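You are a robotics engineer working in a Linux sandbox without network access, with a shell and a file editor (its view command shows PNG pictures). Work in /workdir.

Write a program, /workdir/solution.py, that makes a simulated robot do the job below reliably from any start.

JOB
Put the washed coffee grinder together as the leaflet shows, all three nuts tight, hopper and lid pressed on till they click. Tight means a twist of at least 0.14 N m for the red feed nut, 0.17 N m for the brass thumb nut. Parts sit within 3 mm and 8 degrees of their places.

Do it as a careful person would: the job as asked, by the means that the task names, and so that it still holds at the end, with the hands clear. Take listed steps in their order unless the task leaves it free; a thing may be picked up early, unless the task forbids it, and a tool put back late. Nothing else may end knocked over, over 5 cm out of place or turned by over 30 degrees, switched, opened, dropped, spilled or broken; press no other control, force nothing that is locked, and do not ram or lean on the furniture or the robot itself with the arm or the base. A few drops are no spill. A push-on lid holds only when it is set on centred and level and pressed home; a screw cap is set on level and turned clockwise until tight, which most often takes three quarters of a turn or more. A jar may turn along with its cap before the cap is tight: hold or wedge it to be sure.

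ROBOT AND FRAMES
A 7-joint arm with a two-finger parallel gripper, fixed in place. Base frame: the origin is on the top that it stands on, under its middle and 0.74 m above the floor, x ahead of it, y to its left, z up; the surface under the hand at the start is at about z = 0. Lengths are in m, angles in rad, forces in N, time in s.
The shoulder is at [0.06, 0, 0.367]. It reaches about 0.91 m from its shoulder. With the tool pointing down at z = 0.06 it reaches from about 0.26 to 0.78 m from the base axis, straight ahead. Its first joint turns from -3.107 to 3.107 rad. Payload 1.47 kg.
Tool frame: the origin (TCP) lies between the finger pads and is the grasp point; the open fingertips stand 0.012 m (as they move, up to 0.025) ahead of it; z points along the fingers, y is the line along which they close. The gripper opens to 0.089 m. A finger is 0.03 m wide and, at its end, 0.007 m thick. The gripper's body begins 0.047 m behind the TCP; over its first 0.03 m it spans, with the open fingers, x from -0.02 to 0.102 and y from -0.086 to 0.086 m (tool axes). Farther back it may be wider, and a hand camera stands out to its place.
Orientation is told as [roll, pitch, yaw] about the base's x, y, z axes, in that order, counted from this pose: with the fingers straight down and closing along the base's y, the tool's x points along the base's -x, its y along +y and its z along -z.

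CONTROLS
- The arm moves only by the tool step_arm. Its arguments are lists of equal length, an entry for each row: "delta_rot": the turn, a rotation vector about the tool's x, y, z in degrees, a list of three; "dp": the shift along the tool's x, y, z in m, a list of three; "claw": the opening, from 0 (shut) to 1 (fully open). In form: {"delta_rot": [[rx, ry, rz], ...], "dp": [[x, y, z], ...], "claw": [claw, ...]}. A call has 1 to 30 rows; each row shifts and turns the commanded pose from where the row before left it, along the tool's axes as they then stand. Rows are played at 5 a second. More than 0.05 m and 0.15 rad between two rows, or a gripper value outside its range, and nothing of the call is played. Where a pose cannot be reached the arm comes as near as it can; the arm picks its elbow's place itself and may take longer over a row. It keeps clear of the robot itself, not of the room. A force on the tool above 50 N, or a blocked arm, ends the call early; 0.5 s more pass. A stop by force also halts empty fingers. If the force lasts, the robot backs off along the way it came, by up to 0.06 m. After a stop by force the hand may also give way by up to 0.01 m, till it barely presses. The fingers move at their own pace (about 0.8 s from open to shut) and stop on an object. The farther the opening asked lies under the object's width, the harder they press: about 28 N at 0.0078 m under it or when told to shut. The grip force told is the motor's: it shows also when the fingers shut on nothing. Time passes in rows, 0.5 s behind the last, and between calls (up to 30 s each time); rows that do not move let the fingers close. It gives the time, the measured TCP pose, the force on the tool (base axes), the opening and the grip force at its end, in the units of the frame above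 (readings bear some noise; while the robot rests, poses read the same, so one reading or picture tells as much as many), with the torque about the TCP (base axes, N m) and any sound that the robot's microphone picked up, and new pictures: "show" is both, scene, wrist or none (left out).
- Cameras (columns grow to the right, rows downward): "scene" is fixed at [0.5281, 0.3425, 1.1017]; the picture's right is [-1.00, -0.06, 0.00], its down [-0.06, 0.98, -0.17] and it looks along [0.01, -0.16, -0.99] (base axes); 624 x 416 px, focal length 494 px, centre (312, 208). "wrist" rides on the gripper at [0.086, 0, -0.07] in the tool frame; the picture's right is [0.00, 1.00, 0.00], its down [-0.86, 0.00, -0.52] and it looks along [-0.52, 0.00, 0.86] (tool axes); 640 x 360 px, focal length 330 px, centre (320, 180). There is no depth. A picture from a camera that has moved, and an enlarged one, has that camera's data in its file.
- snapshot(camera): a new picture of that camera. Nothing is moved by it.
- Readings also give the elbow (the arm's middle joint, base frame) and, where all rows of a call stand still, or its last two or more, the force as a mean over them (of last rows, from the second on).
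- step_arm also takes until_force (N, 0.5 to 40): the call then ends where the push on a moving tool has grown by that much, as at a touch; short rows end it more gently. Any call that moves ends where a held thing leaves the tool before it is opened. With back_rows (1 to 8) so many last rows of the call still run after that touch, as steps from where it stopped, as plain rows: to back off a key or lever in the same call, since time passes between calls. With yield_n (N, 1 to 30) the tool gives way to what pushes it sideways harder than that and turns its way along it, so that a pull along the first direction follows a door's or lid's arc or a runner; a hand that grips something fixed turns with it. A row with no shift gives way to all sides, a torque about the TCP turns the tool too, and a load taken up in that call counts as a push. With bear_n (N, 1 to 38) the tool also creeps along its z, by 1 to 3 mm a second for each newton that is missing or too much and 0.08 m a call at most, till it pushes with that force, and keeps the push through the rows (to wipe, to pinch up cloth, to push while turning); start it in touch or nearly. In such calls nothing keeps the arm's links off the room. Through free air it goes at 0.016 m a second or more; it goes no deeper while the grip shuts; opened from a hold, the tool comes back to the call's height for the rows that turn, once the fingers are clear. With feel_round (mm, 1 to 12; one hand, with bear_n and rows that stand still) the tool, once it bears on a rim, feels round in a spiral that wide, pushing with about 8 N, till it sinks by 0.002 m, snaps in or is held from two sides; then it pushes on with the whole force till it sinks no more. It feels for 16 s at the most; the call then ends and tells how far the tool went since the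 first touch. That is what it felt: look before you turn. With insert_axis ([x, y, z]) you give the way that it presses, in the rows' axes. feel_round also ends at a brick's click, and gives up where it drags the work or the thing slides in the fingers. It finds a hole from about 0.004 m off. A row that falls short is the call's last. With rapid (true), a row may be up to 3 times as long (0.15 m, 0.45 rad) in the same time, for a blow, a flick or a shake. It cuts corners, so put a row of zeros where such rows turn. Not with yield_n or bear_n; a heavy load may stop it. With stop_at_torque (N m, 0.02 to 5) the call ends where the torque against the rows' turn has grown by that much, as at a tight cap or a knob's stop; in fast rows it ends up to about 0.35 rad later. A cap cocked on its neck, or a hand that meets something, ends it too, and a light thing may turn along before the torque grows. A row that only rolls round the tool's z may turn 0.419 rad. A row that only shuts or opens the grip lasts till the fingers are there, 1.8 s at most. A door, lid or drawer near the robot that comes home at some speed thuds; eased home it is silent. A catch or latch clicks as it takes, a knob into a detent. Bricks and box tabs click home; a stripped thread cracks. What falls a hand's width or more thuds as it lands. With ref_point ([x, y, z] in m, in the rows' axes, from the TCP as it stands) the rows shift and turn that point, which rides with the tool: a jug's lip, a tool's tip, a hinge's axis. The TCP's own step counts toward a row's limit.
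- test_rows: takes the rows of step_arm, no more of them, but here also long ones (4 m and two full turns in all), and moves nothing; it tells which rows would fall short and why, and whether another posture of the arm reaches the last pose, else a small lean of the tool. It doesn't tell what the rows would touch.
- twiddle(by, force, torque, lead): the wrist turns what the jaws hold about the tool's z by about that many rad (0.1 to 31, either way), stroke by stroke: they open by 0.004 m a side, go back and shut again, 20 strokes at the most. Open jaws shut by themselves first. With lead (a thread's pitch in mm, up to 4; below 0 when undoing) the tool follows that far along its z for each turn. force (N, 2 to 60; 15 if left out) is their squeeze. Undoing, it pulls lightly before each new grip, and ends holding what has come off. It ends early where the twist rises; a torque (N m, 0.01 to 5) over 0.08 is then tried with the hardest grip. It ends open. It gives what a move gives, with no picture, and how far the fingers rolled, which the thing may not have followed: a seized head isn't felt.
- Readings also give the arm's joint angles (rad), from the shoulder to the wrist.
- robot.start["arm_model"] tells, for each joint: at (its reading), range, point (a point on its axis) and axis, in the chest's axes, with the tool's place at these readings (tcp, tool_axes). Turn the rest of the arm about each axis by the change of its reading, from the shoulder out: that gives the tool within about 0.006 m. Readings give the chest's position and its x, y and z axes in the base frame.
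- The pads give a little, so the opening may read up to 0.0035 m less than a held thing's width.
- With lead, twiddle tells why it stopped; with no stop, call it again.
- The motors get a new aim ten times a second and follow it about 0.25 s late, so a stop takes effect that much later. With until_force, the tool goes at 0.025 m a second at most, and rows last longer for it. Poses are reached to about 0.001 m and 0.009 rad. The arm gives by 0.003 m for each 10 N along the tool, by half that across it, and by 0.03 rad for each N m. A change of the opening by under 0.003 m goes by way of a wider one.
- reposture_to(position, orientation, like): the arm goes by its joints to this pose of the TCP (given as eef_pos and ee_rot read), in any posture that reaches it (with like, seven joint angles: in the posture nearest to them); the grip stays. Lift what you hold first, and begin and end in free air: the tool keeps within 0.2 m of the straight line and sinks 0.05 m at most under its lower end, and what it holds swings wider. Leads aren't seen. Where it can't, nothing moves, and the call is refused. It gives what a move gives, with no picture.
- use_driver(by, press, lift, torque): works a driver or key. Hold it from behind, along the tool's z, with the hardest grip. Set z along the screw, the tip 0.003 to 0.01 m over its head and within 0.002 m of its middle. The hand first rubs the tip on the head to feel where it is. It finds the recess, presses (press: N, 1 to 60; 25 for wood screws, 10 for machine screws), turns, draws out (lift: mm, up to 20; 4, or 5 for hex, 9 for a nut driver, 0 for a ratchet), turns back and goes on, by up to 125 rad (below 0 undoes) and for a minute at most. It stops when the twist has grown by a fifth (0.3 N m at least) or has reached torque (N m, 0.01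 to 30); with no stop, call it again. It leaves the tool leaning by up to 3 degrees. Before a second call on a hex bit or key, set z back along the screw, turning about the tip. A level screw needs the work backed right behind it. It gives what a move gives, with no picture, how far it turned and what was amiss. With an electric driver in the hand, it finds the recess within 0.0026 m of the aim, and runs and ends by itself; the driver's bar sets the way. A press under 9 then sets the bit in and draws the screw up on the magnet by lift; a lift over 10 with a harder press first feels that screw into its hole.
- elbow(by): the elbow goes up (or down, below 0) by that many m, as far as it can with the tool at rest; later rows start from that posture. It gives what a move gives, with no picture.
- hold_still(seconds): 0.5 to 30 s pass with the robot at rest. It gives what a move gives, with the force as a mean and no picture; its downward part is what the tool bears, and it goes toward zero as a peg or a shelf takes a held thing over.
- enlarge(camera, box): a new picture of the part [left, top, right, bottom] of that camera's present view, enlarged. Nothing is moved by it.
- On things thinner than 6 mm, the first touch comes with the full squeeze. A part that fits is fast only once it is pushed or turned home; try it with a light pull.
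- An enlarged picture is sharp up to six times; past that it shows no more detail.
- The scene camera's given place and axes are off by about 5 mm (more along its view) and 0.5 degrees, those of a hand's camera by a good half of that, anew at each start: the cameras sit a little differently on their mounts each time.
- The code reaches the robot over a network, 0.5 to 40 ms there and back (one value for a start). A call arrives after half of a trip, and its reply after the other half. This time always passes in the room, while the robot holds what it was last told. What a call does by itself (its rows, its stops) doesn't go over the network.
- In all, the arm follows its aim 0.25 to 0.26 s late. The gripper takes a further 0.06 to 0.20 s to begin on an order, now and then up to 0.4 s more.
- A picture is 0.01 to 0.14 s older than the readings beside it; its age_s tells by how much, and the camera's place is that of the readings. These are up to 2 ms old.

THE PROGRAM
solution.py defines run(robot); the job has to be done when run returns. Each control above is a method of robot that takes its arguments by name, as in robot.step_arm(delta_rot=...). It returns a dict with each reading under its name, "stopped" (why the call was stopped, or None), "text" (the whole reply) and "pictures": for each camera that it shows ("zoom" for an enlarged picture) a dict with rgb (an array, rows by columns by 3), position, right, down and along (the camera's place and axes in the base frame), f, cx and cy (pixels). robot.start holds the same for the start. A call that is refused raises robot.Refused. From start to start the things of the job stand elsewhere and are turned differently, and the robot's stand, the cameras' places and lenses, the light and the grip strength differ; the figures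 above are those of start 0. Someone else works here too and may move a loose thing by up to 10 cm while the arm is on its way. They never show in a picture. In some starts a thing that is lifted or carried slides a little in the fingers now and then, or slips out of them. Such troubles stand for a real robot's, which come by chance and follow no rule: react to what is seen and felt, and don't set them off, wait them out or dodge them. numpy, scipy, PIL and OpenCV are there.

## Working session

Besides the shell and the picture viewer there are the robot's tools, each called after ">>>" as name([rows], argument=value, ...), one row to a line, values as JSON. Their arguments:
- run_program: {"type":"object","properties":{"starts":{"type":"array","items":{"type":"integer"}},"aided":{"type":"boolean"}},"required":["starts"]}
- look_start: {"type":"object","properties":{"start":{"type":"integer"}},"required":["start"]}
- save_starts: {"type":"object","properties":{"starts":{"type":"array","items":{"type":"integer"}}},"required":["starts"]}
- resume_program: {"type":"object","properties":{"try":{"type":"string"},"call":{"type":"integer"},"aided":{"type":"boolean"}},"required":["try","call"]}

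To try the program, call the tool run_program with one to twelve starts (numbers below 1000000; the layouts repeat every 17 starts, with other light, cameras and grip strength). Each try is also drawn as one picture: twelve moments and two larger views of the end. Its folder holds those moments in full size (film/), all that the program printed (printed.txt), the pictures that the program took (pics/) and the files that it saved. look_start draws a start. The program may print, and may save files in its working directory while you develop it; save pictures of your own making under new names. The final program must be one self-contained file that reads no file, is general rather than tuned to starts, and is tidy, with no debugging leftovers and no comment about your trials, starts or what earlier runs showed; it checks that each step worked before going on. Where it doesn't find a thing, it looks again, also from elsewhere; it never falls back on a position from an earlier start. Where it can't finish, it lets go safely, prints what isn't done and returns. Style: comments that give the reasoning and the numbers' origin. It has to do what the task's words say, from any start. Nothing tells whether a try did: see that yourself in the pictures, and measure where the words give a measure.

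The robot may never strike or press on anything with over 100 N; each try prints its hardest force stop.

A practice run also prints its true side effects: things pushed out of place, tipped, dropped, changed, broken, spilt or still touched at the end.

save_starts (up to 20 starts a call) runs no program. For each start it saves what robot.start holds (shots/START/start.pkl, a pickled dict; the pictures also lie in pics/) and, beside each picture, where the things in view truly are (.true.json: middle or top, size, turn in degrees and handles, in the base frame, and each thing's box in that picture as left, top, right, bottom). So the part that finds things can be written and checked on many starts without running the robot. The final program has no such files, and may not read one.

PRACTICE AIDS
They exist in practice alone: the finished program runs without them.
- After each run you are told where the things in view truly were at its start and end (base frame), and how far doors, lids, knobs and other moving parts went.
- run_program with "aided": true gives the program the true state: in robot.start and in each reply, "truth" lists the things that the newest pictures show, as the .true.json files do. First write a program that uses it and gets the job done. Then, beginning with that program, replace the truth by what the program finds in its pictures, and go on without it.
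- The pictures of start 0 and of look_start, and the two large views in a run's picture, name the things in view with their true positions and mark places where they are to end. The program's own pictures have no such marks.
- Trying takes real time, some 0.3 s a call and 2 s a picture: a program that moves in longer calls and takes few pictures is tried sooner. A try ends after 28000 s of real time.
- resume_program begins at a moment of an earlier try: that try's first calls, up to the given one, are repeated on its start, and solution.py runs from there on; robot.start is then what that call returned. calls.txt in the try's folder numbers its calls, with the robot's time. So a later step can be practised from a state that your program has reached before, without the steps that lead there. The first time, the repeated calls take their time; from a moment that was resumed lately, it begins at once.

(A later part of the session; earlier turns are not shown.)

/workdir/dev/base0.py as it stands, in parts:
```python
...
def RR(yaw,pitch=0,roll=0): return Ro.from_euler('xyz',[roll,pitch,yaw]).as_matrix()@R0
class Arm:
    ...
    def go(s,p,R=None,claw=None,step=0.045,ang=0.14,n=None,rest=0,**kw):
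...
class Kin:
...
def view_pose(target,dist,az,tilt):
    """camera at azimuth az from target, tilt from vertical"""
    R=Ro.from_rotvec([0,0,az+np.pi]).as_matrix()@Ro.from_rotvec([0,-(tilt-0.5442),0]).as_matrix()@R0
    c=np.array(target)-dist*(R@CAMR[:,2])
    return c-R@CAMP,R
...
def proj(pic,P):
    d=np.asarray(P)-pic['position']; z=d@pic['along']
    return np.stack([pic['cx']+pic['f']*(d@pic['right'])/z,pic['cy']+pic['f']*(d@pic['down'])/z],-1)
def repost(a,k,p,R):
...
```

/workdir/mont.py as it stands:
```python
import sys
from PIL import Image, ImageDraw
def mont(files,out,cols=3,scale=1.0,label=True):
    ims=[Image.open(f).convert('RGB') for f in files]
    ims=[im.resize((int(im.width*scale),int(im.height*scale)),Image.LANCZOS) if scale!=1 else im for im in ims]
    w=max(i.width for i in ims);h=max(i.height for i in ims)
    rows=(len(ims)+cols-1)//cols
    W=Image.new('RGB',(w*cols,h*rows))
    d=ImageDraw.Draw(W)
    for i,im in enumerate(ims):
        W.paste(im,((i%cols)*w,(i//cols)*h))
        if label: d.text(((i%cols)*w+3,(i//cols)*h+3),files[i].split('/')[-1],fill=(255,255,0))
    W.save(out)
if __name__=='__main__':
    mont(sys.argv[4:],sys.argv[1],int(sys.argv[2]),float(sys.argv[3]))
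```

>>> run_program(starts=[0], aided=true)

```text
start 0: the program ran to its end; ended at 105 s after 125 calls; force stops 0; side effects: none; picture: runs/004_start0/film.png
truly, at the start (base frame, m): grinder base middle [0.371, 0.076, 0.068], turned 91.0 degrees; grounds sweeper middle [0.544, 0.2, 0.01], turned 5.0 degrees; cone burr middle [0.615, 0.178, 0.009], turned -43.0 degrees; spacer sleeve middle [0.458, 0.223, 0.01], turned -65.0 degrees; spacer sleeve middle [0.366, 0.218, 0.01], turned -15.0 degrees; burr carrier middle [0.507, 0.041, 0.017], turned 107.0 degrees; ring burr middle [0.842, 0.0, 0.011], turned 112.0 degrees; throat plate middle [0.681, 0.007, 0.011], turned 109.0 degrees; orange scale ring middle [0.444, -0.115, 0.007], turned -146.0 degrees; grounds chute middle [0.409, -0.041, 0.016], turned 111.0 degrees; red feed nut middle [0.691, 0.17, 0.01], turned 111.0 degrees; brass thumb nut middle [0.219, 0.128, 0.008], turned -148.0 degrees; brass thumb nut middle [0.204, -0.045, 0.008], turned 1.0 degrees; bean hopper middle [0.203, 0.299, 0.034], turned -81.0 degrees; grinder lid middle [0.294, 0.217, 0.013], turned -6.0 degrees; leaflet middle [0.733, -0.214, 0.133], turned -176.0 degrees
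truly, at the end (base frame, m): grinder base middle [0.371, 0.076, 0.068], turned 91.0 degrees; grounds sweeper middle [0.544, 0.2, 0.01], turned 5.0 degrees; cone burr middle [0.615, 0.178, 0.009], turned -43.0 degrees; spacer sleeve middle [0.458, 0.223, 0.01], turned -65.0 degrees; spacer sleeve middle [0.366, 0.218, 0.01], turned -15.0 degrees; burr carrier middle [0.507, 0.041, 0.017], turned 107.0 degrees; ring burr middle [0.842, 0.0, 0.011], turned 112.0 degrees; throat plate middle [0.681, 0.007, 0.011], turned 109.0 degrees; orange scale ring middle [0.444, -0.115, 0.007], turned -146.0 degrees; grounds chute middle [0.409, -0.041, 0.016], turned 111.0 degrees; red feed nut middle [0.691, 0.17, 0.01], turned 111.0 degrees; brass thumb nut middle [0.219, 0.128, 0.008], turned -148.0 degrees; brass thumb nut middle [0.204, -0.045, 0.008], turned 1.0 degrees; bean hopper middle [0.203, 0.299, 0.034], turned -81.0 degrees; grinder lid middle [0.294, 0.217, 0.013], turned -6.0 degrees
None
repost 0.0 [ 0.3779  0.9092  0.      0.9908  0.0002  1.2413 -1.0854] err mm [-0.3 -0.1 -0.3] rot mrad [ 1.8 -0.2 -1.6] q [ 0.37   0.908  0.014  0.997 -0.01   1.237 -1.079] 61.8 None
repost 0.0 [ 0.1585 -0.1764  0.      2.7286  1.1271  0.1327 -1.324 ] err mm [-0.3 -0.5 -0.1] rot mrad [ 0.3 -0.7  3.1] q [ 0.178 -0.178 -0.023  2.73   1.121  0.133 -1.325] 66.8 None
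repost 0.0 [ 0.2544  0.1768  0.      2.1255  0.0002  0.839  -1.0373] err mm [-0.  -0.1 -0.1] rot mrad [-1.   4.5  2.1] q [ 0.216  0.178  0.04   2.122 -0.009  0.843 -1.031] 70.9 None
repost 0.0001 [ 0.0238  0.3169  0.      2.1596  0.8192  0.2023 -1.0568] err mm [ 0.5  0.1 -0.3] rot mrad [1.3 1.7 3.4] q [-0.002  0.318  0.024  2.159  0.805  0.202 -1.052] 74.7 None
repost 0.0001 [ 0.1317  0.7474  0.      1.2672  0.0002  1.1267 -1.0798] err mm [-0.4  0.1 -0.3] rot mrad [ 1.  -2.5  1.3] q [ 0.143  0.745 -0.016  1.272  0.012  1.122 -1.087] 78.5 None
repost 0.0 [-0.1972 -0.3073  0.      2.8765  1.2317  0.1126 -1.4069] err mm [-0.4 -0.3  0.3] rot mrad [2.6 1.2 0.1] q [-0.18  -0.312 -0.024  2.882  1.199  0.113 -1.382] 83.4 None
repost 0.0 [-0.1103  0.0542  0.      2.3165  0.0002  0.7706 -1.0195] err mm [-0.2  0.5  0.3] rot mrad [-1.4 -1.5 -4.4] q [-0.241  0.052  0.133  2.318 -0.01   0.771 -1.005] 87.6 None
REFUSED it found no way there; nothing moved [-0.0835 -0.6154  0.      3.1024  0.8302  0.1858 -1.051 ] 1.430721604248152e-06
repost 0.0 [ 0.0865 -0.1144  0.      2.4795  0.0002  0.7762 -0.9967] err mm [ 0.2  0.3 -0.1] rot mrad [-2.8  1.5  0.5] q [ 0.094 -0.112 -0.005  2.477 -0.005  0.778 -0.991] 90.8 None
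REFUSED it found no way there; nothing moved [ 0.7011 -0.8804  0.      3.1591  0.6048  0.3145 -0.8813] 0.05669464050732851
repost 0.0 [ 0.9693 -0.213   0.      2.5897  0.0002  0.7645 -0.9786] err mm [-0.1  0.5 -0.2] rot mrad [-1.3  2.7 -1.1] q [ 0.944 -0.209  0.026  2.587  0.009  0.768 -0.984] 94.9 None
REFUSED it found no way there; nothing moved [ 1.0568 -0.8676  0.      3.1591  0.5449  0.3674 -0.8333] 0.012192406005975273
repost 0.0 [ 1.339  -0.2157  0.      2.5223  0.0001  0.8348 -0.9858] err mm [1.  0.  0.3] rot mrad [ 1.3  1.2 -3.1] q [ 1.297 -0.215  0.04   2.522  0.014  0.834 -0.995] 99.1 None
REFUSED it found no way there; nothing moved [-0.3886 -2.0246  0.      3.1591  0.5887  1.9917 -1.0675] 0.10509327818221582
repost 0.0 [ 1.0016 -0.6621  0.      2.9426  0.0001  0.8608 -0.8763] err mm [-0.1  0.9 -0.2] rot mrad [-1.1  2.8  1.8] q [ 0.998 -0.656  0.003  2.939  0.007  0.86  -0.881] 103.3 None
```

```bash
cd /workdir; cat runs/004*/printed.txt | cut -c1-220; ls runs/004*/pics | head -30
```

```text
repost 0.0 [ 0.0001 -0.266   0.      2.309  -0.0001  1.0984  0.    ] err mm [-0.2  0.  -0.4] rot mrad [ 0.   0.  -0.4] q [-0.002 -0.267  0.002  2.311  0.     1.098  0.   ] 3.3 None
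repost 0.0 [ 0.2056 -0.1992  0.      2.5238 -0.0001  0.8166  0.2057] err mm [-0.2  0.4 -0.4] rot mrad [-1.   0.2 -1.6] q [ 0.197 -0.197  0.01   2.524  0.     0.817  0.208] 4.4 None
repost 0.0001 [ 0.3945 -0.325   0.      2.6392  0.0002  0.8272 -1.1757] err mm [-0.2  0.1 -0.1] rot mrad [ 4.8 -3.   0.6] q [ 0.412 -0.33  -0.017  2.644 -0.003  0.82  -1.175] 8.8 None
repost 0.0 [ 0.3459 -0.5703  0.      2.8218  0.0001  0.8901 -2.4542] err mm [-0.2  0.2  0.2] rot mrad [-3.6 -4.2  0.6] q [ 0.335 -0.574  0.016  2.824  0.005  0.89  -2.457] 13.1 None
repost 0.0 [ 0.0723 -0.4213  0.      2.7173 -0.0003  0.8455  1.6425] err mm [-0.1 -0.2  0. ] rot mrad [0.2 0.  0.4] q [ 0.049 -0.422  0.023  2.717  0.012  0.846  1.632] 20.5 None
repost 0.0489 [ 0.3248 -1.0424  0.      3.1591 -0.3814  0.4601  0.6254] err mm [-0.5  0.4 -0.3] rot mrad [ 0.   2.2 -0.4] q [ 0.693 -1.084 -0.553  3.161 -1.094  0.71   1.051] 24.7 None
repost 0.0 [0.1426 0.4023 0.     1.8677 0.0645 1.3237 0.1123] err mm [-0.1  0.5 -0.2] rot mrad [ 0.  -0.8  0.4] q [ 0.15   0.403 -0.007  1.868  0.068  1.325  0.112] 29.2 None
repost 0.0 [ 0.4425  0.0697  0.      2.4762  1.1021  0.1437 -1.3125] err mm [-0.1  0.3 -0.1] rot mrad [ 3.7 -1.8  3.8] q [ 0.353  0.07   0.091  2.475  1.11   0.141 -1.326] 33.7 None
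repost 0.0 [ 0.5331  0.4094  0.      1.8152  0.0002  0.9167 -1.0589] err mm [ 0.3 -0.5 -0.2] rot mrad [ 1.8 -2.   3.7] q [ 0.553  0.408 -0.024  1.817  0.012  0.915 -1.072] 37.8 None
repost 0.0 [ 0.339   0.2255  0.      2.2872  0.9472  0.1718 -1.1739] err mm [ 0.5 -0.5  0.3] rot mrad [ 0.5 -0.7  0.2] q [ 0.293  0.225  0.044  2.29   0.922  0.166 -1.155] 41.7 None
repost 0.0 [ 0.4382  0.6031  0.      1.513   0.0002  1.0252 -1.0724] err mm [ 0.1 -0.2 -0. ] rot mrad [ 0.6 -4.   3.2] q [ 0.426  0.6    0.014  1.518 -0.009  1.019 -1.07 ] 45.6 None
repost 0.0 [ 0.5852 -0.1245  0.      2.69    1.2161  0.1237 -1.4075] err mm [-0.1  0.1  0.2] rot mrad [-2.4 -3.6 -3.7] q [ 0.534 -0.126  0.056  2.69   1.232  0.122 -1.414] 49.9 None
repost 0.0001 [ 0.6712  0.2097  0.      2.1038  0.0002  0.8278 -1.0397] err mm [-0.1 -0.1 -0.5] rot mrad [-3.2 -0.4 -0.1] q [ 0.602  0.211  0.073  2.103 -0.024  0.829 -1.019] 54.1 None
repost 0.0 [ 0.2644  0.4021  0.      2.0414  0.7285  0.2309 -0.9729] err mm [ 0.3  0.  -0. ] rot mrad [4.6 0.8 3. ] q [ 0.253  0.403  0.01   2.039  0.733  0.234 -0.983] 57.8 None
repost 0.0 [ 0.3779  0.9092  0.      0.9908  0.0002  1.2413 -1.0854] err mm [-0.3 -0.1 -0.3] rot mrad [ 1.8 -0.2 -1.6] q [ 0.37   0.908  0.014  0.997 -0.01   1.237 -1.079] 61.8 None
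repost 0.0 [ 0.1585 -0.1764  0.      2.7286  1.1271  0.1327 -1.324 ] err mm [-0.3 -0.5 -0.1] rot mrad [ 0.3 -0.7  3.1] q [ 0.178 -0.178 -0.023  2.73   1.121  0.133 -1.325] 66.8 None
repost 0.0 [ 0.2544  0.1768  0.      2.1255  0.0002  0.839  -1.0373] err mm [-0.  -0.1 -0.1] rot mrad [-1.   4.5  2.1] q [ 0.216  0.178  0.04   2.122 -0.009  0.843 -1.031] 70.9 None
repost 0.0001 [ 0.0238  0.3169  0.      2.1596  0.8192  0.2023 -1.0568] err mm [ 0.5  0.1 -0.3] rot mrad [1.3 1.7 3.4] q [-0.002  0.318  0.024  2.159  0.805  0.202 -1.052] 74.7 None
repost 0.0001 [ 0.1317  0.7474  0.      1.2672  0.0002  1.1267 -1.0798] err mm [-0.4  0.1 -0.3] rot mrad [ 1.  -2.5  1.3] q [ 0.143  0.745 -0.016  1.272  0.012  1.122 -1.087] 78.5 None
repost 0.0 [-0.1972 -0.3073  0.      2.8765  1.2317  0.1126 -1.4069] err mm [-0.4 -0.3  0.3] rot mrad [2.6 1.2 0.1] q [-0.18  -0.312 -0.024  2.882  1.199  0.113 -1.382] 83.4 None
repost 0.0 [-0.1103  0.0542  0.      2.3165  0.0002  0.7706 -1.0195] err mm [-0.2  0.5  0.3] rot mrad [-1.4 -1.5 -4.4] q [-0.241  0.052  0.133  2.318 -0.01   0.771 -1.005] 87.6 None
REFUSED it found no way there; nothing moved [-0.0835 -0.6154  0.      3.1024  0.8302  0.1858 -1.051 ] 1.430721604248152e-06
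repost 0.0 [ 0.0865 -0.1144  0.      2.4795  0.0002  0.7762 -0.9967] err mm [ 0.2  0.3 -0.1] rot mrad [-2.8  1.5  0.5] q [ 0.094 -0.112 -0.005  2.477 -0.005  0.778 -0.991] 90.8 None
REFUSED it found no way there; nothing moved [ 0.7011 -0.8804  0.      3.1591  0.6048  0.3145 -0.8813] 0.05669464050732851
repost 0.0 [ 0.9693 -0.213   0.      2.5897  0.0002  0.7645 -0.9786] err mm [-0.1  0.5 -0.2] rot mrad [-1.3  2.7 -1.1] q [ 0.944 -0.209  0.026  2.587  0.009  0.768 -0.984] 94.9 None
REFUSED it found no way there; nothing moved [ 1.0568 -0.8676  0.      3.1591  0.5449  0.3674 -0.8333] 0.012192406005975273
repost 0.0 [ 1.339  -0.2157  0.      2.5223  0.0001  0.8348 -0.9858] err mm [1.  0.  0.3] rot mrad [ 1.3  1.2 -3.1] q [ 1.297 -0.215  0.04   2.522  0.014  0.834 -0.995] 99.1 None
REFUSED it found no way there; nothing moved [-0.3886 -2.0246  0.      3.1591  0.5887  1.9917 -1.0675] 0.10509327818221582
repost 0.0 [ 1.0016 -0.6621  0.      2.9426  0.0001  0.8608 -0.8763] err mm [-0.1  0.9 -0.2] rot mrad [-1.1  2.8  1.8] q [ 0.998 -0.656  0.003  2.939  0.007  0.86  -0.881] 103.3 None
000_scene.json
000_scene.png
000_wrist.json
000_wrist.png
005_wrist.json
005_wrist.png
006_zoom.json
006_zoom.png
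010_wrist.json
010_wrist.png
011_zoom.json
011_zoom.png
016_wrist.json
016_wrist.png
017_zoom.json
017_zoom.png
022_wrist.json
022_wrist.png
023_zoom.json
023_zoom.png
028_wrist.json
028_wrist.png
029_zoom.json
029_zoom.png
033_wrist.json
033_wrist.png
034_zoom.json
034_zoom.png
039_wrist.json
039_wrist.png
```

```bash
cd /workdir; f=$(ls runs/004*/pics/*zoom.png); python3 mont.py /tmp/a.png 3 1.0 $(echo $f | cut -d' ' -f1-12); python3 mont.py /tmp/b.png 3 1.0 $(echo $f | cut -d' ' -f13-24)
```

```text
(no output)
```

View /tmp/a.png

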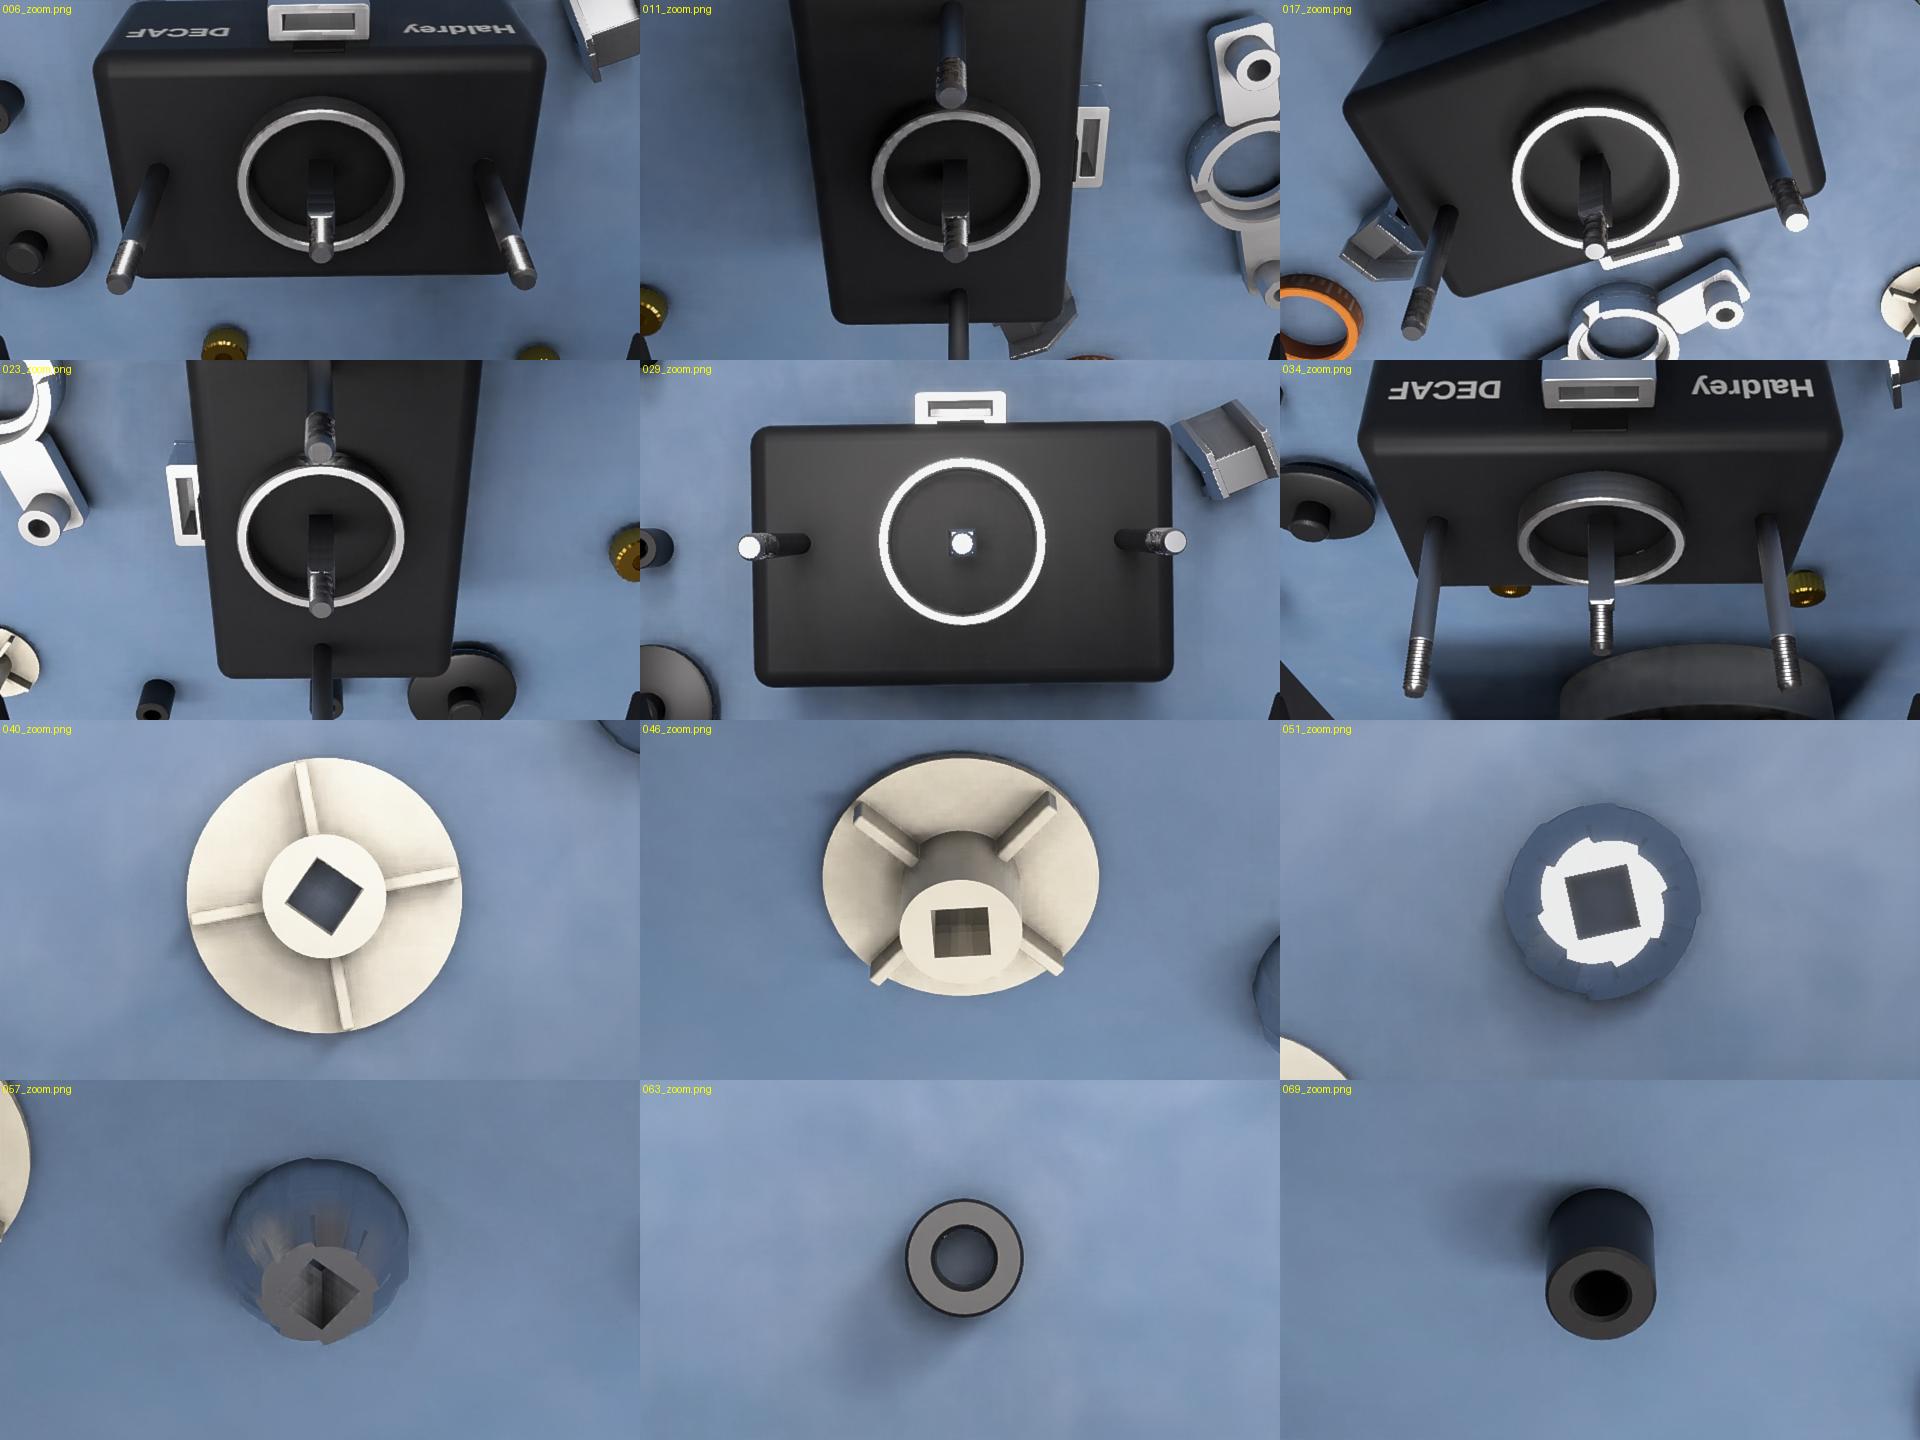

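View /tmp/b.png

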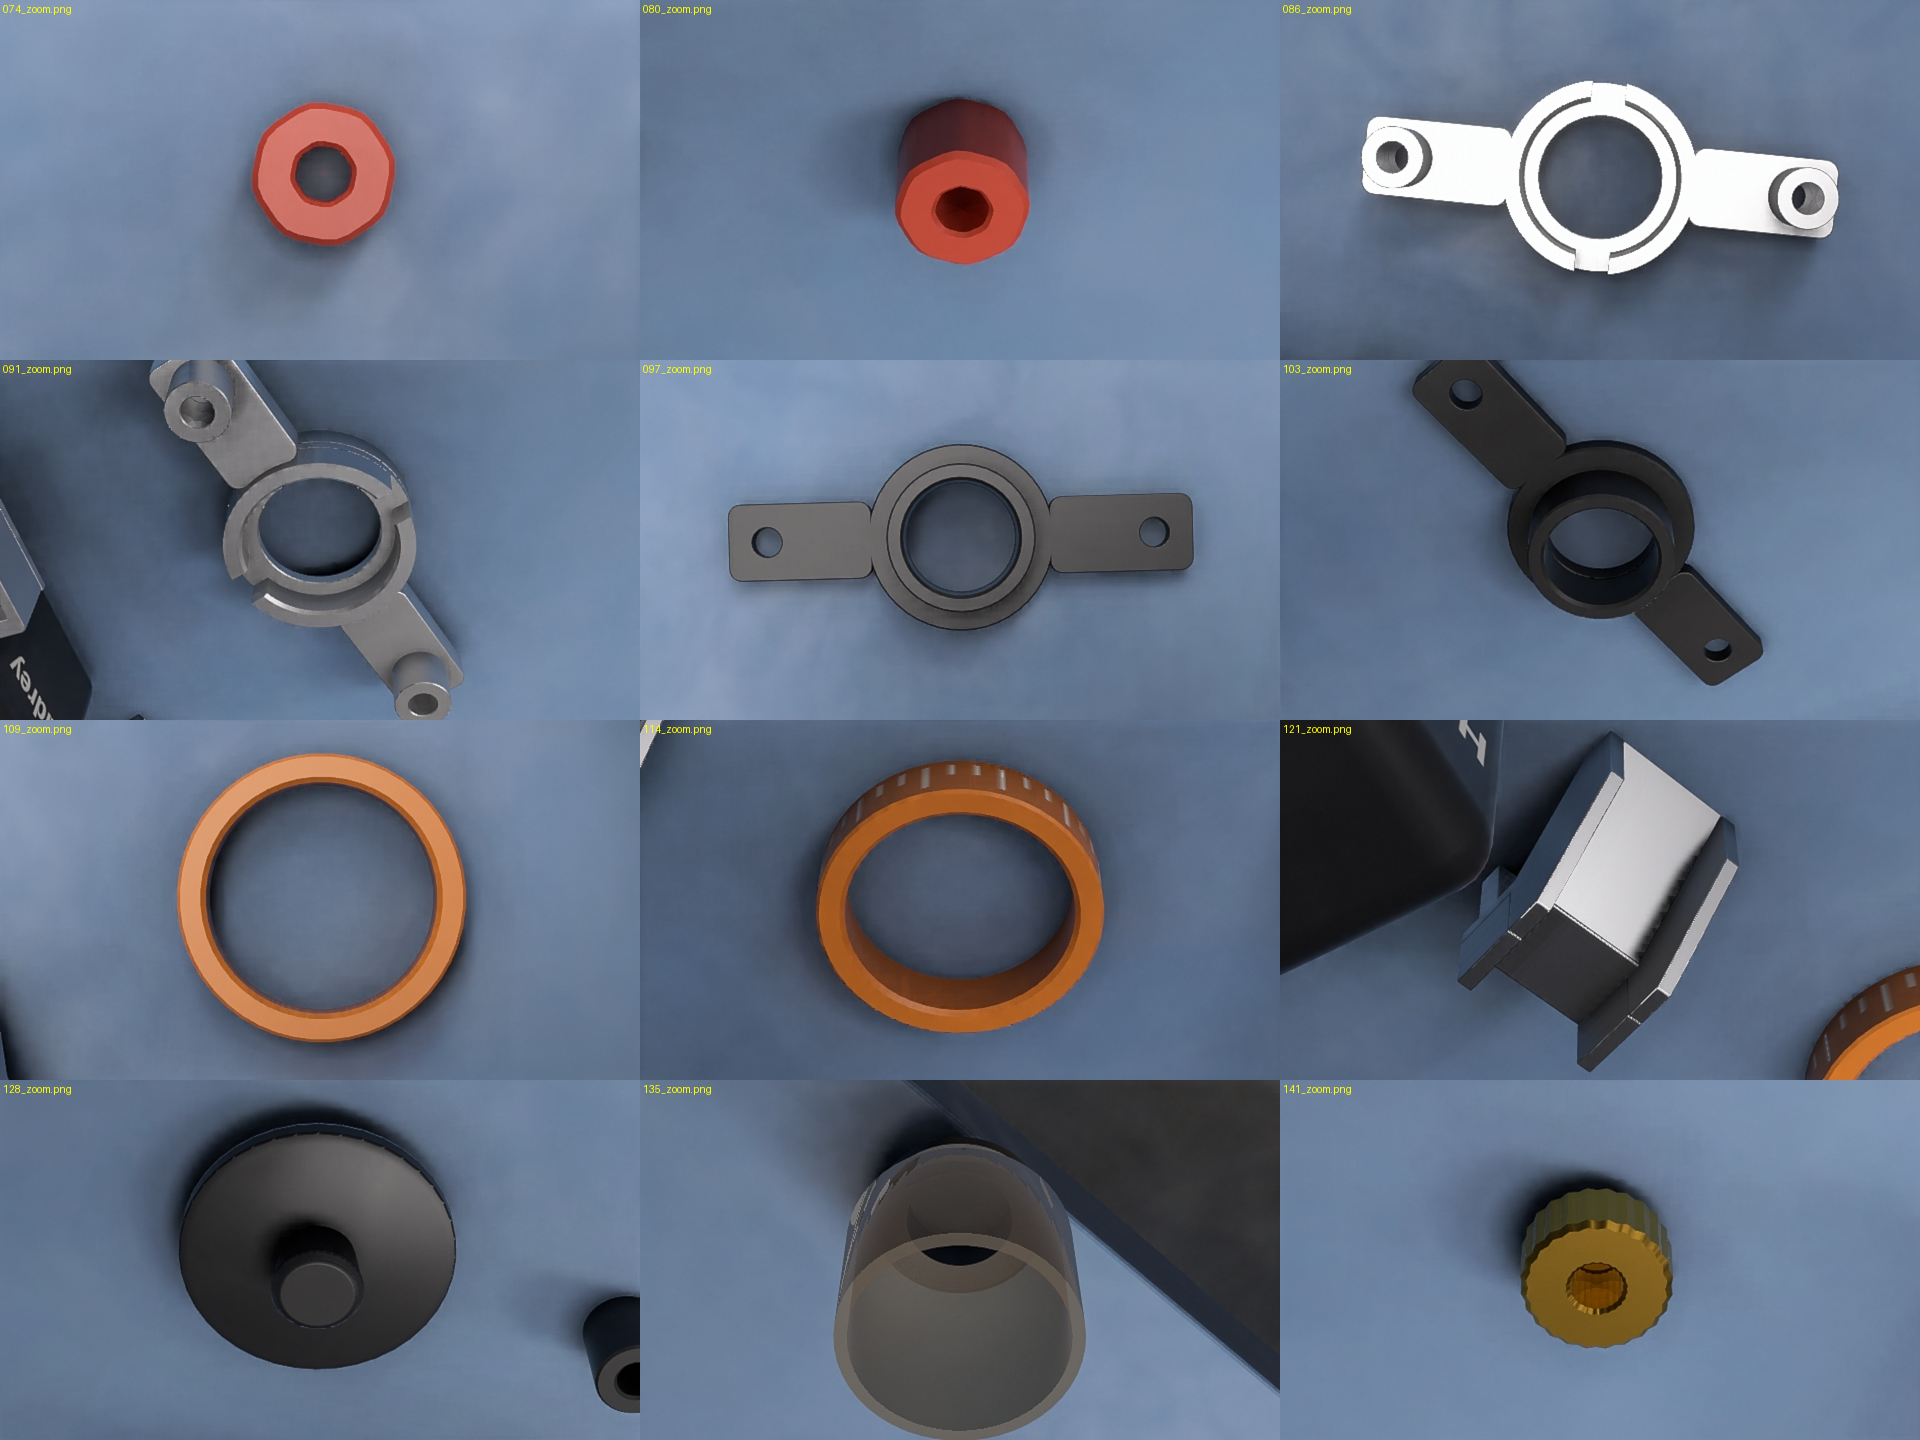

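```bash
cd /workdir; cat dev/base0.py > solution.py; cat >> solution.py <<'EOF'
def run(robot):
    a=Arm(robot); k=Kin(robot.start)
    T={}
    for t in robot.start['truth']:
        n=t['name'].replace(' ','_')
        T[n if n not in T else n+'2']=t
    out=[]
    repost(a,k,[0.45,0,0.35],RR(np.pi))
    def shot(name,c,size,dist,az,tilt):
        p,R=view_pose(c,dist,az,tilt)
        if tilt>0.9 or a.cp[2]<0.2:
            a.go([a.cp[0],a.cp[1],0.26])
            if not repost(a,k,[p[0],p[1],max(p[2],0.26)],R): return
            a.go(p)
        elif not repost(a,k,p,R): return
        robot.hold_still(seconds=0.5)
        w=robot.snapshot(camera='wrist')['pictures']['wrist']
        uv=proj(w,c); h=max(30,330*size/dist/2); 
        z=robot.enlarge(camera='wrist',box=[uv[0]-h*16/9,uv[1]-h,uv[0]+h*16/9,uv[1]+h])['pictures']['zoom']
        r=robot.hold_still(seconds=0.5)
        out.append(dict(name=name,w=w,z=z,p=r['eef_pos'],rot=r['ee_rot'],az=az,tilt=tilt))
    b=np.array(T['grinder_base']['centre']); b[2]=0.08
    def part(n,views):
        c=np.array(T[n]['centre']); s=max(min(T[n]['size'][0],0.085),T[n]['size'][1],T[n]['size'][2])*1.3
        for d,az,t in views: shot(n,c,s,d,az,t)
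    if abs(b[0]-0.452)<.002:
        for az,tilt in ((0,0.544),(1.2,0.544),(2.3,0.544),(-1.2,0.544),(-2.6,0.544),(-0.5,0.1),(-1.0,1.0)):
            shot('base',b,0.13,0.27,az,tilt)
        part('grounds_chute',[(0.33,0,0.1),(0.33,-1,0.6),(0.33,2.2,0.6),(0.28,0.7,1.4),(0.28,1.4,1.35),(0.28,2.0,1.2)])
        part('bean_hopper',[(0.3,0.5,1.42),(0.33,0,0.1)])
        part('brass_thumb_nut2',[(0.28,0.7,1.42)])
        part('red_feed_nut',[(0.28,0.5,1.42)])
        part('burr_carrier',[(0.28,0.6,1.35),(0.28,1.3,1.2)])
        part('grounds_sweeper',[(0.3,1.1,1.3)])
        part('grinder_lid',[(0.3,1.2,1.3)])
        part('orange_scale_ring',[(0.33,0.8,1.15)])
    else:
        for az,tilt in ((0,0.544),(1.2,0.544),(1.8,0.544),(-1.2,0.544),(-2.6,0.544),(-1.2,0.1)):
            shot('base',b,0.13,0.27,az,tilt)
        part('ring_burr',[(0.33,-1.2,0.1),(0.33,0,0.544),(0.33,1.5,0.544),(0.28,0.3,1.35)])
        part('throat_plate',[(0.33,0.5,1.15)])
        part('grounds_sweeper',[(0.28,0.2,1.42)])
        part('grounds_chute',[(0.28,0.2,1.42),(0.28,-0.3,1.35),(0.28,0.8,1.3)])
        part('cone_burr',[(0.33,0.0,1.1)])
    pickle.dump(out,open('shots.pkl','wb'))
EOF
```

```text
(no output)
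```

>>> run_program(starts=[15,6], aided=true)

```text
start 15: the program ran to its end; ended at 120 s after 120 calls; force stops 0; side effects: none; picture: runs/005_start15/film.png
truly, at the start (base frame, m): grinder base middle [0.452, -0.236, 0.068], turned 33.0 degrees; grounds sweeper middle [0.361, -0.036, 0.01], turned -34.0 degrees; cone burr middle [0.663, -0.444, 0.009], turned 66.0 degrees; spacer sleeve middle [0.26, -0.292, 0.01], turned -167.0 degrees; spacer sleeve middle [0.471, -0.089, 0.01], turned 166.0 degrees; burr carrier middle [0.644, -0.265, 0.017], turned 23.0 degrees; ring burr middle [0.629, -0.521, 0.011], turned 164.0 degrees; throat plate middle [0.55, -0.43, 0.011], turned 54.0 degrees; orange scale ring middle [0.32, -0.141, 0.007], turned 7.0 degrees; grounds chute middle [0.429, 0.014, 0.016], turned -49.0 degrees; red feed nut middle [0.556, -0.15, 0.01], turned 158.0 degrees; brass thumb nut middle [0.263, -0.051, 0.008], turned -32.0 degrees; brass thumb nut middle [0.334, 0.111, 0.008], turned -8.0 degrees; bean hopper middle [0.5, -0.009, 0.034], turned -39.0 degrees; grinder lid middle [0.212, 0.004, 0.013], turned -173.0 degrees
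truly, at the end (base frame, m): grinder base middle [0.452, -0.236, 0.068], turned 33.0 degrees; grounds sweeper middle [0.361, -0.036, 0.01], turned -34.0 degrees; cone burr middle [0.663, -0.444, 0.009], turned 66.0 degrees; spacer sleeve middle [0.26, -0.292, 0.01], turned -167.0 degrees; spacer sleeve middle [0.471, -0.089, 0.01], turned 166.0 degrees; burr carrier middle [0.644, -0.265, 0.017], turned 23.0 degrees; ring burr middle [0.629, -0.521, 0.011], turned 164.0 degrees; throat plate middle [0.55, -0.43, 0.011], turned 54.0 degrees; orange scale ring middle [0.32, -0.141, 0.007], turned 7.0 degrees; grounds chute middle [0.429, 0.014, 0.016], turned -49.0 degrees; red feed nut middle [0.556, -0.15, 0.01], turned 158.0 degrees; brass thumb nut middle [0.263, -0.051, 0.008], turned -32.0 degrees; brass thumb nut middle [0.334, 0.111, 0.008], turned -8.0 degrees; bean hopper middle [0.5, -0.009, 0.034], turned -39.0 degrees; grinder lid middle [0.212, 0.004, 0.013], turned -173.0 degrees
51  0.2465  0.0965] err mm [-0.1 -0.   0.1] rot mrad [-2.7  1.2  2.3] q [ 0.021 -0.511  0.026  2.962 -0.037  0.248  0.077] 40.4 None
repost 0.0 [-0.1749  0.0332  0.      2.32    0.0558  0.827   0.7865] err mm [-0.3 -0.1  0. ] rot mrad [ 2.7  1.7 -7.6] q [-0.157  0.033 -0.019  2.318  0.059  0.831  0.789] 44.0 None
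repost 0.0 [ 0.313  -0.3387  0.      2.7149 -0.0778  0.7496 -1.8305] err mm [-0.  -0.2 -0.4] rot mrad [ 4.  -0.8 -2.2] q [ 0.358 -0.34  -0.049  2.716 -0.096  0.749 -1.815] 49.8 None
repost 0.0 [ 0.3788  1.029   0.      0.7588 -0.2916  2.1633 -0.3809] err mm [ 0.5  0.1 -0.6] rot mrad [ 1.  -0.2  0.8] q [ 0.382  1.035 -0.01   0.752 -0.286  2.164 -0.387] 55.5 None
repost 0.0 [ 0.6887  0.4206  0.      1.7696 -0.4908  1.6136 -0.561 ] err mm [ 0.3  0.3 -0.1] rot mrad [-0.2  0.  -0.4] q [ 0.679  0.422  0.01   1.766 -0.494  1.616 -0.559] 63.7 None
repost 0.0 [ 0.8196 -0.1563  0.      2.4788 -0.6528  1.1898 -0.815 ] err mm [-0.1 -0.4 -0.6] rot mrad [-0.   4.4  4.5] q [ 0.798 -0.157  0.021  2.482 -0.649  1.185 -0.824] 70.1 None
REFUSED it found no way there; nothing moved [ 0.234   1.1226  0.      0.6151 -0.2233  2.1961 -0.3059] 0.09054445826921943
repost 0.0 [-0.0202 -0.2745  0.      2.7156  0.0345  0.2564 -0.0517] err mm [-0.2 -0.3 -0.6] rot mrad [3.6 2.2 0.1] q [-0.009 -0.274 -0.014  2.714  0.033  0.26  -0.052] 76.8 None
repost 0.0 [ 0.5639  0.809   0.      1.1429 -0.1183  2.0579 -0.143 ] err mm [ 0.6  0.3 -0.1] rot mrad [-1.8 -3.9  2.2] q [ 0.553  0.808  0.017  1.141 -0.129  2.058 -0.136] 82.4 None
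REFUSED it found no way there; nothing moved [ 0.0478  1.1395  0.      0.6    -0.3637  2.13   -0.5062] 0.1065692969726901
REFUSED it found no way there; nothing moved [-0.0641  1.1426  0.      0.6    -0.4494  1.9461 -0.6973] 0.15165976092916983
repost 0.0 [ 0.0269  0.7926  0.      1.169  -0.6292  1.4337 -1.1025] err mm [0.3 1.  0.4] rot mrad [-1.7  2.1 -0.6] q [ 0.038  0.796 -0.017  1.164 -0.618  1.435 -1.108] 93.3 None
repost 0.0 [ 0.5399  0.3533  0.      1.8414 -0.3734  1.6172 -0.4464] err mm [ 0.3 -1.6 -0.7] rot mrad [-1.5  4.   1.8] q [ 0.522  0.356  0.017  1.841 -0.38   1.62  -0.447] 101.0 None
repost 0.0 [ 0.8675  0.0393  0.      2.2518 -0.2257  1.578  -0.2479] err mm [ 0.8 -0.1  0.3] rot mrad [-1.  -2.  -2.3] q [ 0.841  0.04   0.024  2.25  -0.227  1.58  -0.246] 109.3 None
repost 0.0 [ 0.1878  0.2105  0.      1.9974 -0.3357  1.4561 -0.4837] err mm [ 0.6 -0.   0.2] rot mrad [ 1.7  0.6 -1.5] q [ 0.194  0.213 -0.007  1.995 -0.333  1.457 -0.485] 116.4 None

start 6: the program ran to its end; ended at 87 s after 80 calls; force stops 0; side effects: none; picture: runs/005_start6/film.png
truly, at the start (base frame, m): grinder base middle [0.147, -0.396, 0.068], turned 88.0 degrees; grounds sweeper middle [0.343, -0.48, 0.01], turned 78.0 degrees; cone burr middle [0.067, -0.519, 0.009], turned 143.0 degrees; spacer sleeve middle [0.242, -0.487, 0.01], turned 36.0 degrees; burr carrier middle [0.243, -0.743, 0.017], turned 99.0 degrees; ring burr middle [0.284, -0.603, 0.011], turned 66.0 degrees; throat plate middle [0.142, -0.76, 0.011], turned -105.0 degrees; orange scale ring middle [0.025, -0.367, 0.007], turned -158.0 degrees; grounds chute middle [0.35, -0.357, 0.016], turned -107.0 degrees; red feed nut middle [0.343, -0.746, 0.01], turned 14.0 degrees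; brass thumb nut middle [0.373, -0.248, 0.008], turned -124.0 degrees; brass thumb nut middle [0.258, 0.052, 0.008], turned 159.0 degrees; bean hopper middle [0.33, -0.031, 0.034], turned 42.0 degrees; grinder lid middle [0.18, -0.228, 0.013], turned -51.0 degrees
truly, at the end (base frame, m): grinder base middle [0.147, -0.396, 0.068], turned 88.0 degrees; grounds sweeper middle [0.343, -0.48, 0.01], turned 78.0 degrees; cone burr middle [0.067, -0.519, 0.009], turned 143.0 degrees; spacer sleeve middle [0.242, -0.487, 0.01], turned 36.0 degrees; burr carrier middle [0.243, -0.743, 0.017], turned 99.0 degrees; ring burr middle [0.284, -0.603, 0.011], turned 66.0 degrees; throat plate middle [0.142, -0.76, 0.011], turned -105.0 degrees; orange scale ring middle [0.025, -0.367, 0.007], turned -158.0 degrees; grounds chute middle [0.35, -0.357, 0.016], turned -107.0 degrees; red feed nut middle [0.343, -0.746, 0.01], turned 14.0 degrees; brass thumb nut middle [0.373, -0.248, 0.008], turned -124.0 degrees; brass thumb nut middle [0.258, 0.052, 0.008], turned 159.0 degrees; bean hopper middle [0.33, -0.031, 0.034], turned 42.0 degrees; grinder lid middle [0.18, -0.228, 0.013], turned -51.0 degrees; leaflet middle [-0.136, -0.608, 0.133], turned 90.0 degrees
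.819  -2.4728] err mm [ 0.2 -0.4  0.4] rot mrad [-2.1  0.8  2.6] q [-1.173 -0.236 -0.098  2.557 -0.033  0.819 -2.449] 11.1 None
repost 0.0 [-1.3566 -0.2702  0.      2.5904  0.0001  0.8217  3.1266] err mm [-0.2  0.1  0. ] rot mrad [-2.6  1.4  1.6] q [-1.59  -0.279  0.232  2.592  0.084  0.822  3.06 ] 20.2 None
repost 0.0 [-1.3366  0.075   0.      2.2187  0.0002  0.8478 -0.1367] err mm [-0.3 -0.5 -0.2] rot mrad [ 2.8 -1.1 -0.6] q [-1.321  0.079 -0.017  2.215  0.003  0.85  -0.14 ] 26.6 None
repost 0.0 [-1.474  -0.0261  0.      2.3395 -0.0001  0.8283  1.126 ] err mm [-0.6 -0.1  0.3] rot mrad [-1.6 -1.2 -3.6] q [-1.332 -0.028 -0.143  2.34  -0.003  0.826  1.131] 30.9 None
repost 0.0001 [-1.3535 -0.387   0.      2.8494  0.2709  0.2483 -0.4018] err mm [-0.3 -0.4 -0.2] rot mrad [3.  1.2 1.4] q [-1.33  -0.384 -0.031  2.848  0.241  0.248 -0.384] 35.5 None
repost 0.0 [-1.2157  0.3863  0.      1.9796  0.021   0.3318 -0.0341] err mm [ 0.1 -0.5 -0.5] rot mrad [ 3.6 -0.5  0.3] q [-1.229  0.389  0.012  1.974  0.014  0.337 -0.03 ] 39.6 None
repost 0.0 [-1.0978  0.8463  0.      1.098   0.0003  1.1973 -1.098 ] err mm [ 0.1  0.3 -1. ] rot mrad [-0.   2.2  3.6] q [-1.098  0.846  0.002  1.1   -0.003  1.196 -1.1  ] 43.7 None
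repost 0.0 [-1.1534  0.4314  0.      1.7786  0.0002  0.9319 -2.6536] err mm [-0.3  0.4 -0.1] rot mrad [-0.2  0.   4.6] q [-1.152  0.429 -0.002  1.782  0.002  0.93  -2.66 ] 48.3 None
REFUSED it found no way there; nothing moved [-0.7252  1.1309  0.      0.6316 -0.6779  1.7828 -1.0382] 0.028075362619762647
repost 0.0 [-1.026   1.0545  0.      0.7283 -0.6127  1.4222 -1.4127] err mm [-0.5 -0.2 -0.1] rot mrad [ 1.8 -3.3  4.6] q [-1.033  1.049  0.01   0.737 -0.62   1.419 -1.414] 55.7 None
REFUSED it found no way there; nothing moved [-0.5474  1.1503  0.      0.6    -0.5956  2.0026 -0.8228] 0.04551816507232304
repost 0.0001 [-0.388   1.2297  0.      0.4339 -0.5487  2.1857 -0.7427] err mm [1.7 0.3 0.6] rot mrad [-4.7 -5.8  1.5] q [-0.372  1.225 -0.066  0.44  -0.496  2.171 -0.752] 64.2 None
REFUSED it found no way there; nothing moved [-0.6239  1.108   0.      0.6164 -0.2556  2.1388 -0.3704] 0.06660590184400143
repost 0.0001 [-0.2459  0.3442  0.      1.8843 -0.6466  1.3971 -0.7688] err mm [ 0.2  0.2 -0.6] rot mrad [-0.1  0.1  2.6] q [-0.244  0.346 -0.002  1.887 -0.648  1.395 -0.77 ] 74.2 None
repost 0.0 [-1.0263  0.5592  0.      1.4995 -0.4745  1.4134 -0.8712] err mm [0.3 0.4 0.6] rot mrad [-1.7 -2.8  0.5] q [-1.004  0.557 -0.031  1.503 -0.459  1.407 -0.881] 83.0 None
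```

```bash
cd /workdir; ls runs; grep -h -E "REF|STOP" runs/005*/printed.txt runs/006*/printed.txt| cut -c1-220;  f=$(ls runs/*start15/pics/*zoom.png); python3 mont.py /tmp/a.png 3 1.0 $(echo $f | cut -d' ' -f7-21);  f=$(ls runs/*start6/pics/*zoom.png); python3 mont.py /tmp/b.png 3 1.0 $(echo $f | cut -d' ' -f5-16)
```

```text
002_start9
003_start0
004_start0
005_start15
005_start6
REFUSED it found no way there; nothing moved [ 0.234   1.1226  0.      0.6151 -0.2233  2.1961 -0.3059] 0.09054445826921943
REFUSED it found no way there; nothing moved [ 0.0478  1.1395  0.      0.6    -0.3637  2.13   -0.5062] 0.1065692969726901
REFUSED it found no way there; nothing moved [-0.0641  1.1426  0.      0.6    -0.4494  1.9461 -0.6973] 0.15165976092916983
REFUSED it found no way there; nothing moved [-0.7252  1.1309  0.      0.6316 -0.6779  1.7828 -1.0382] 0.028075362619762647
REFUSED it found no way there; nothing moved [-0.5474  1.1503  0.      0.6    -0.5956  2.0026 -0.8228] 0.04551816507232304
REFUSED it found no way there; nothing moved [-0.6239  1.108   0.      0.6164 -0.2556  2.1388 -0.3704] 0.06660590184400143grep: runs/006*/printed.txt: No such file or directory
```

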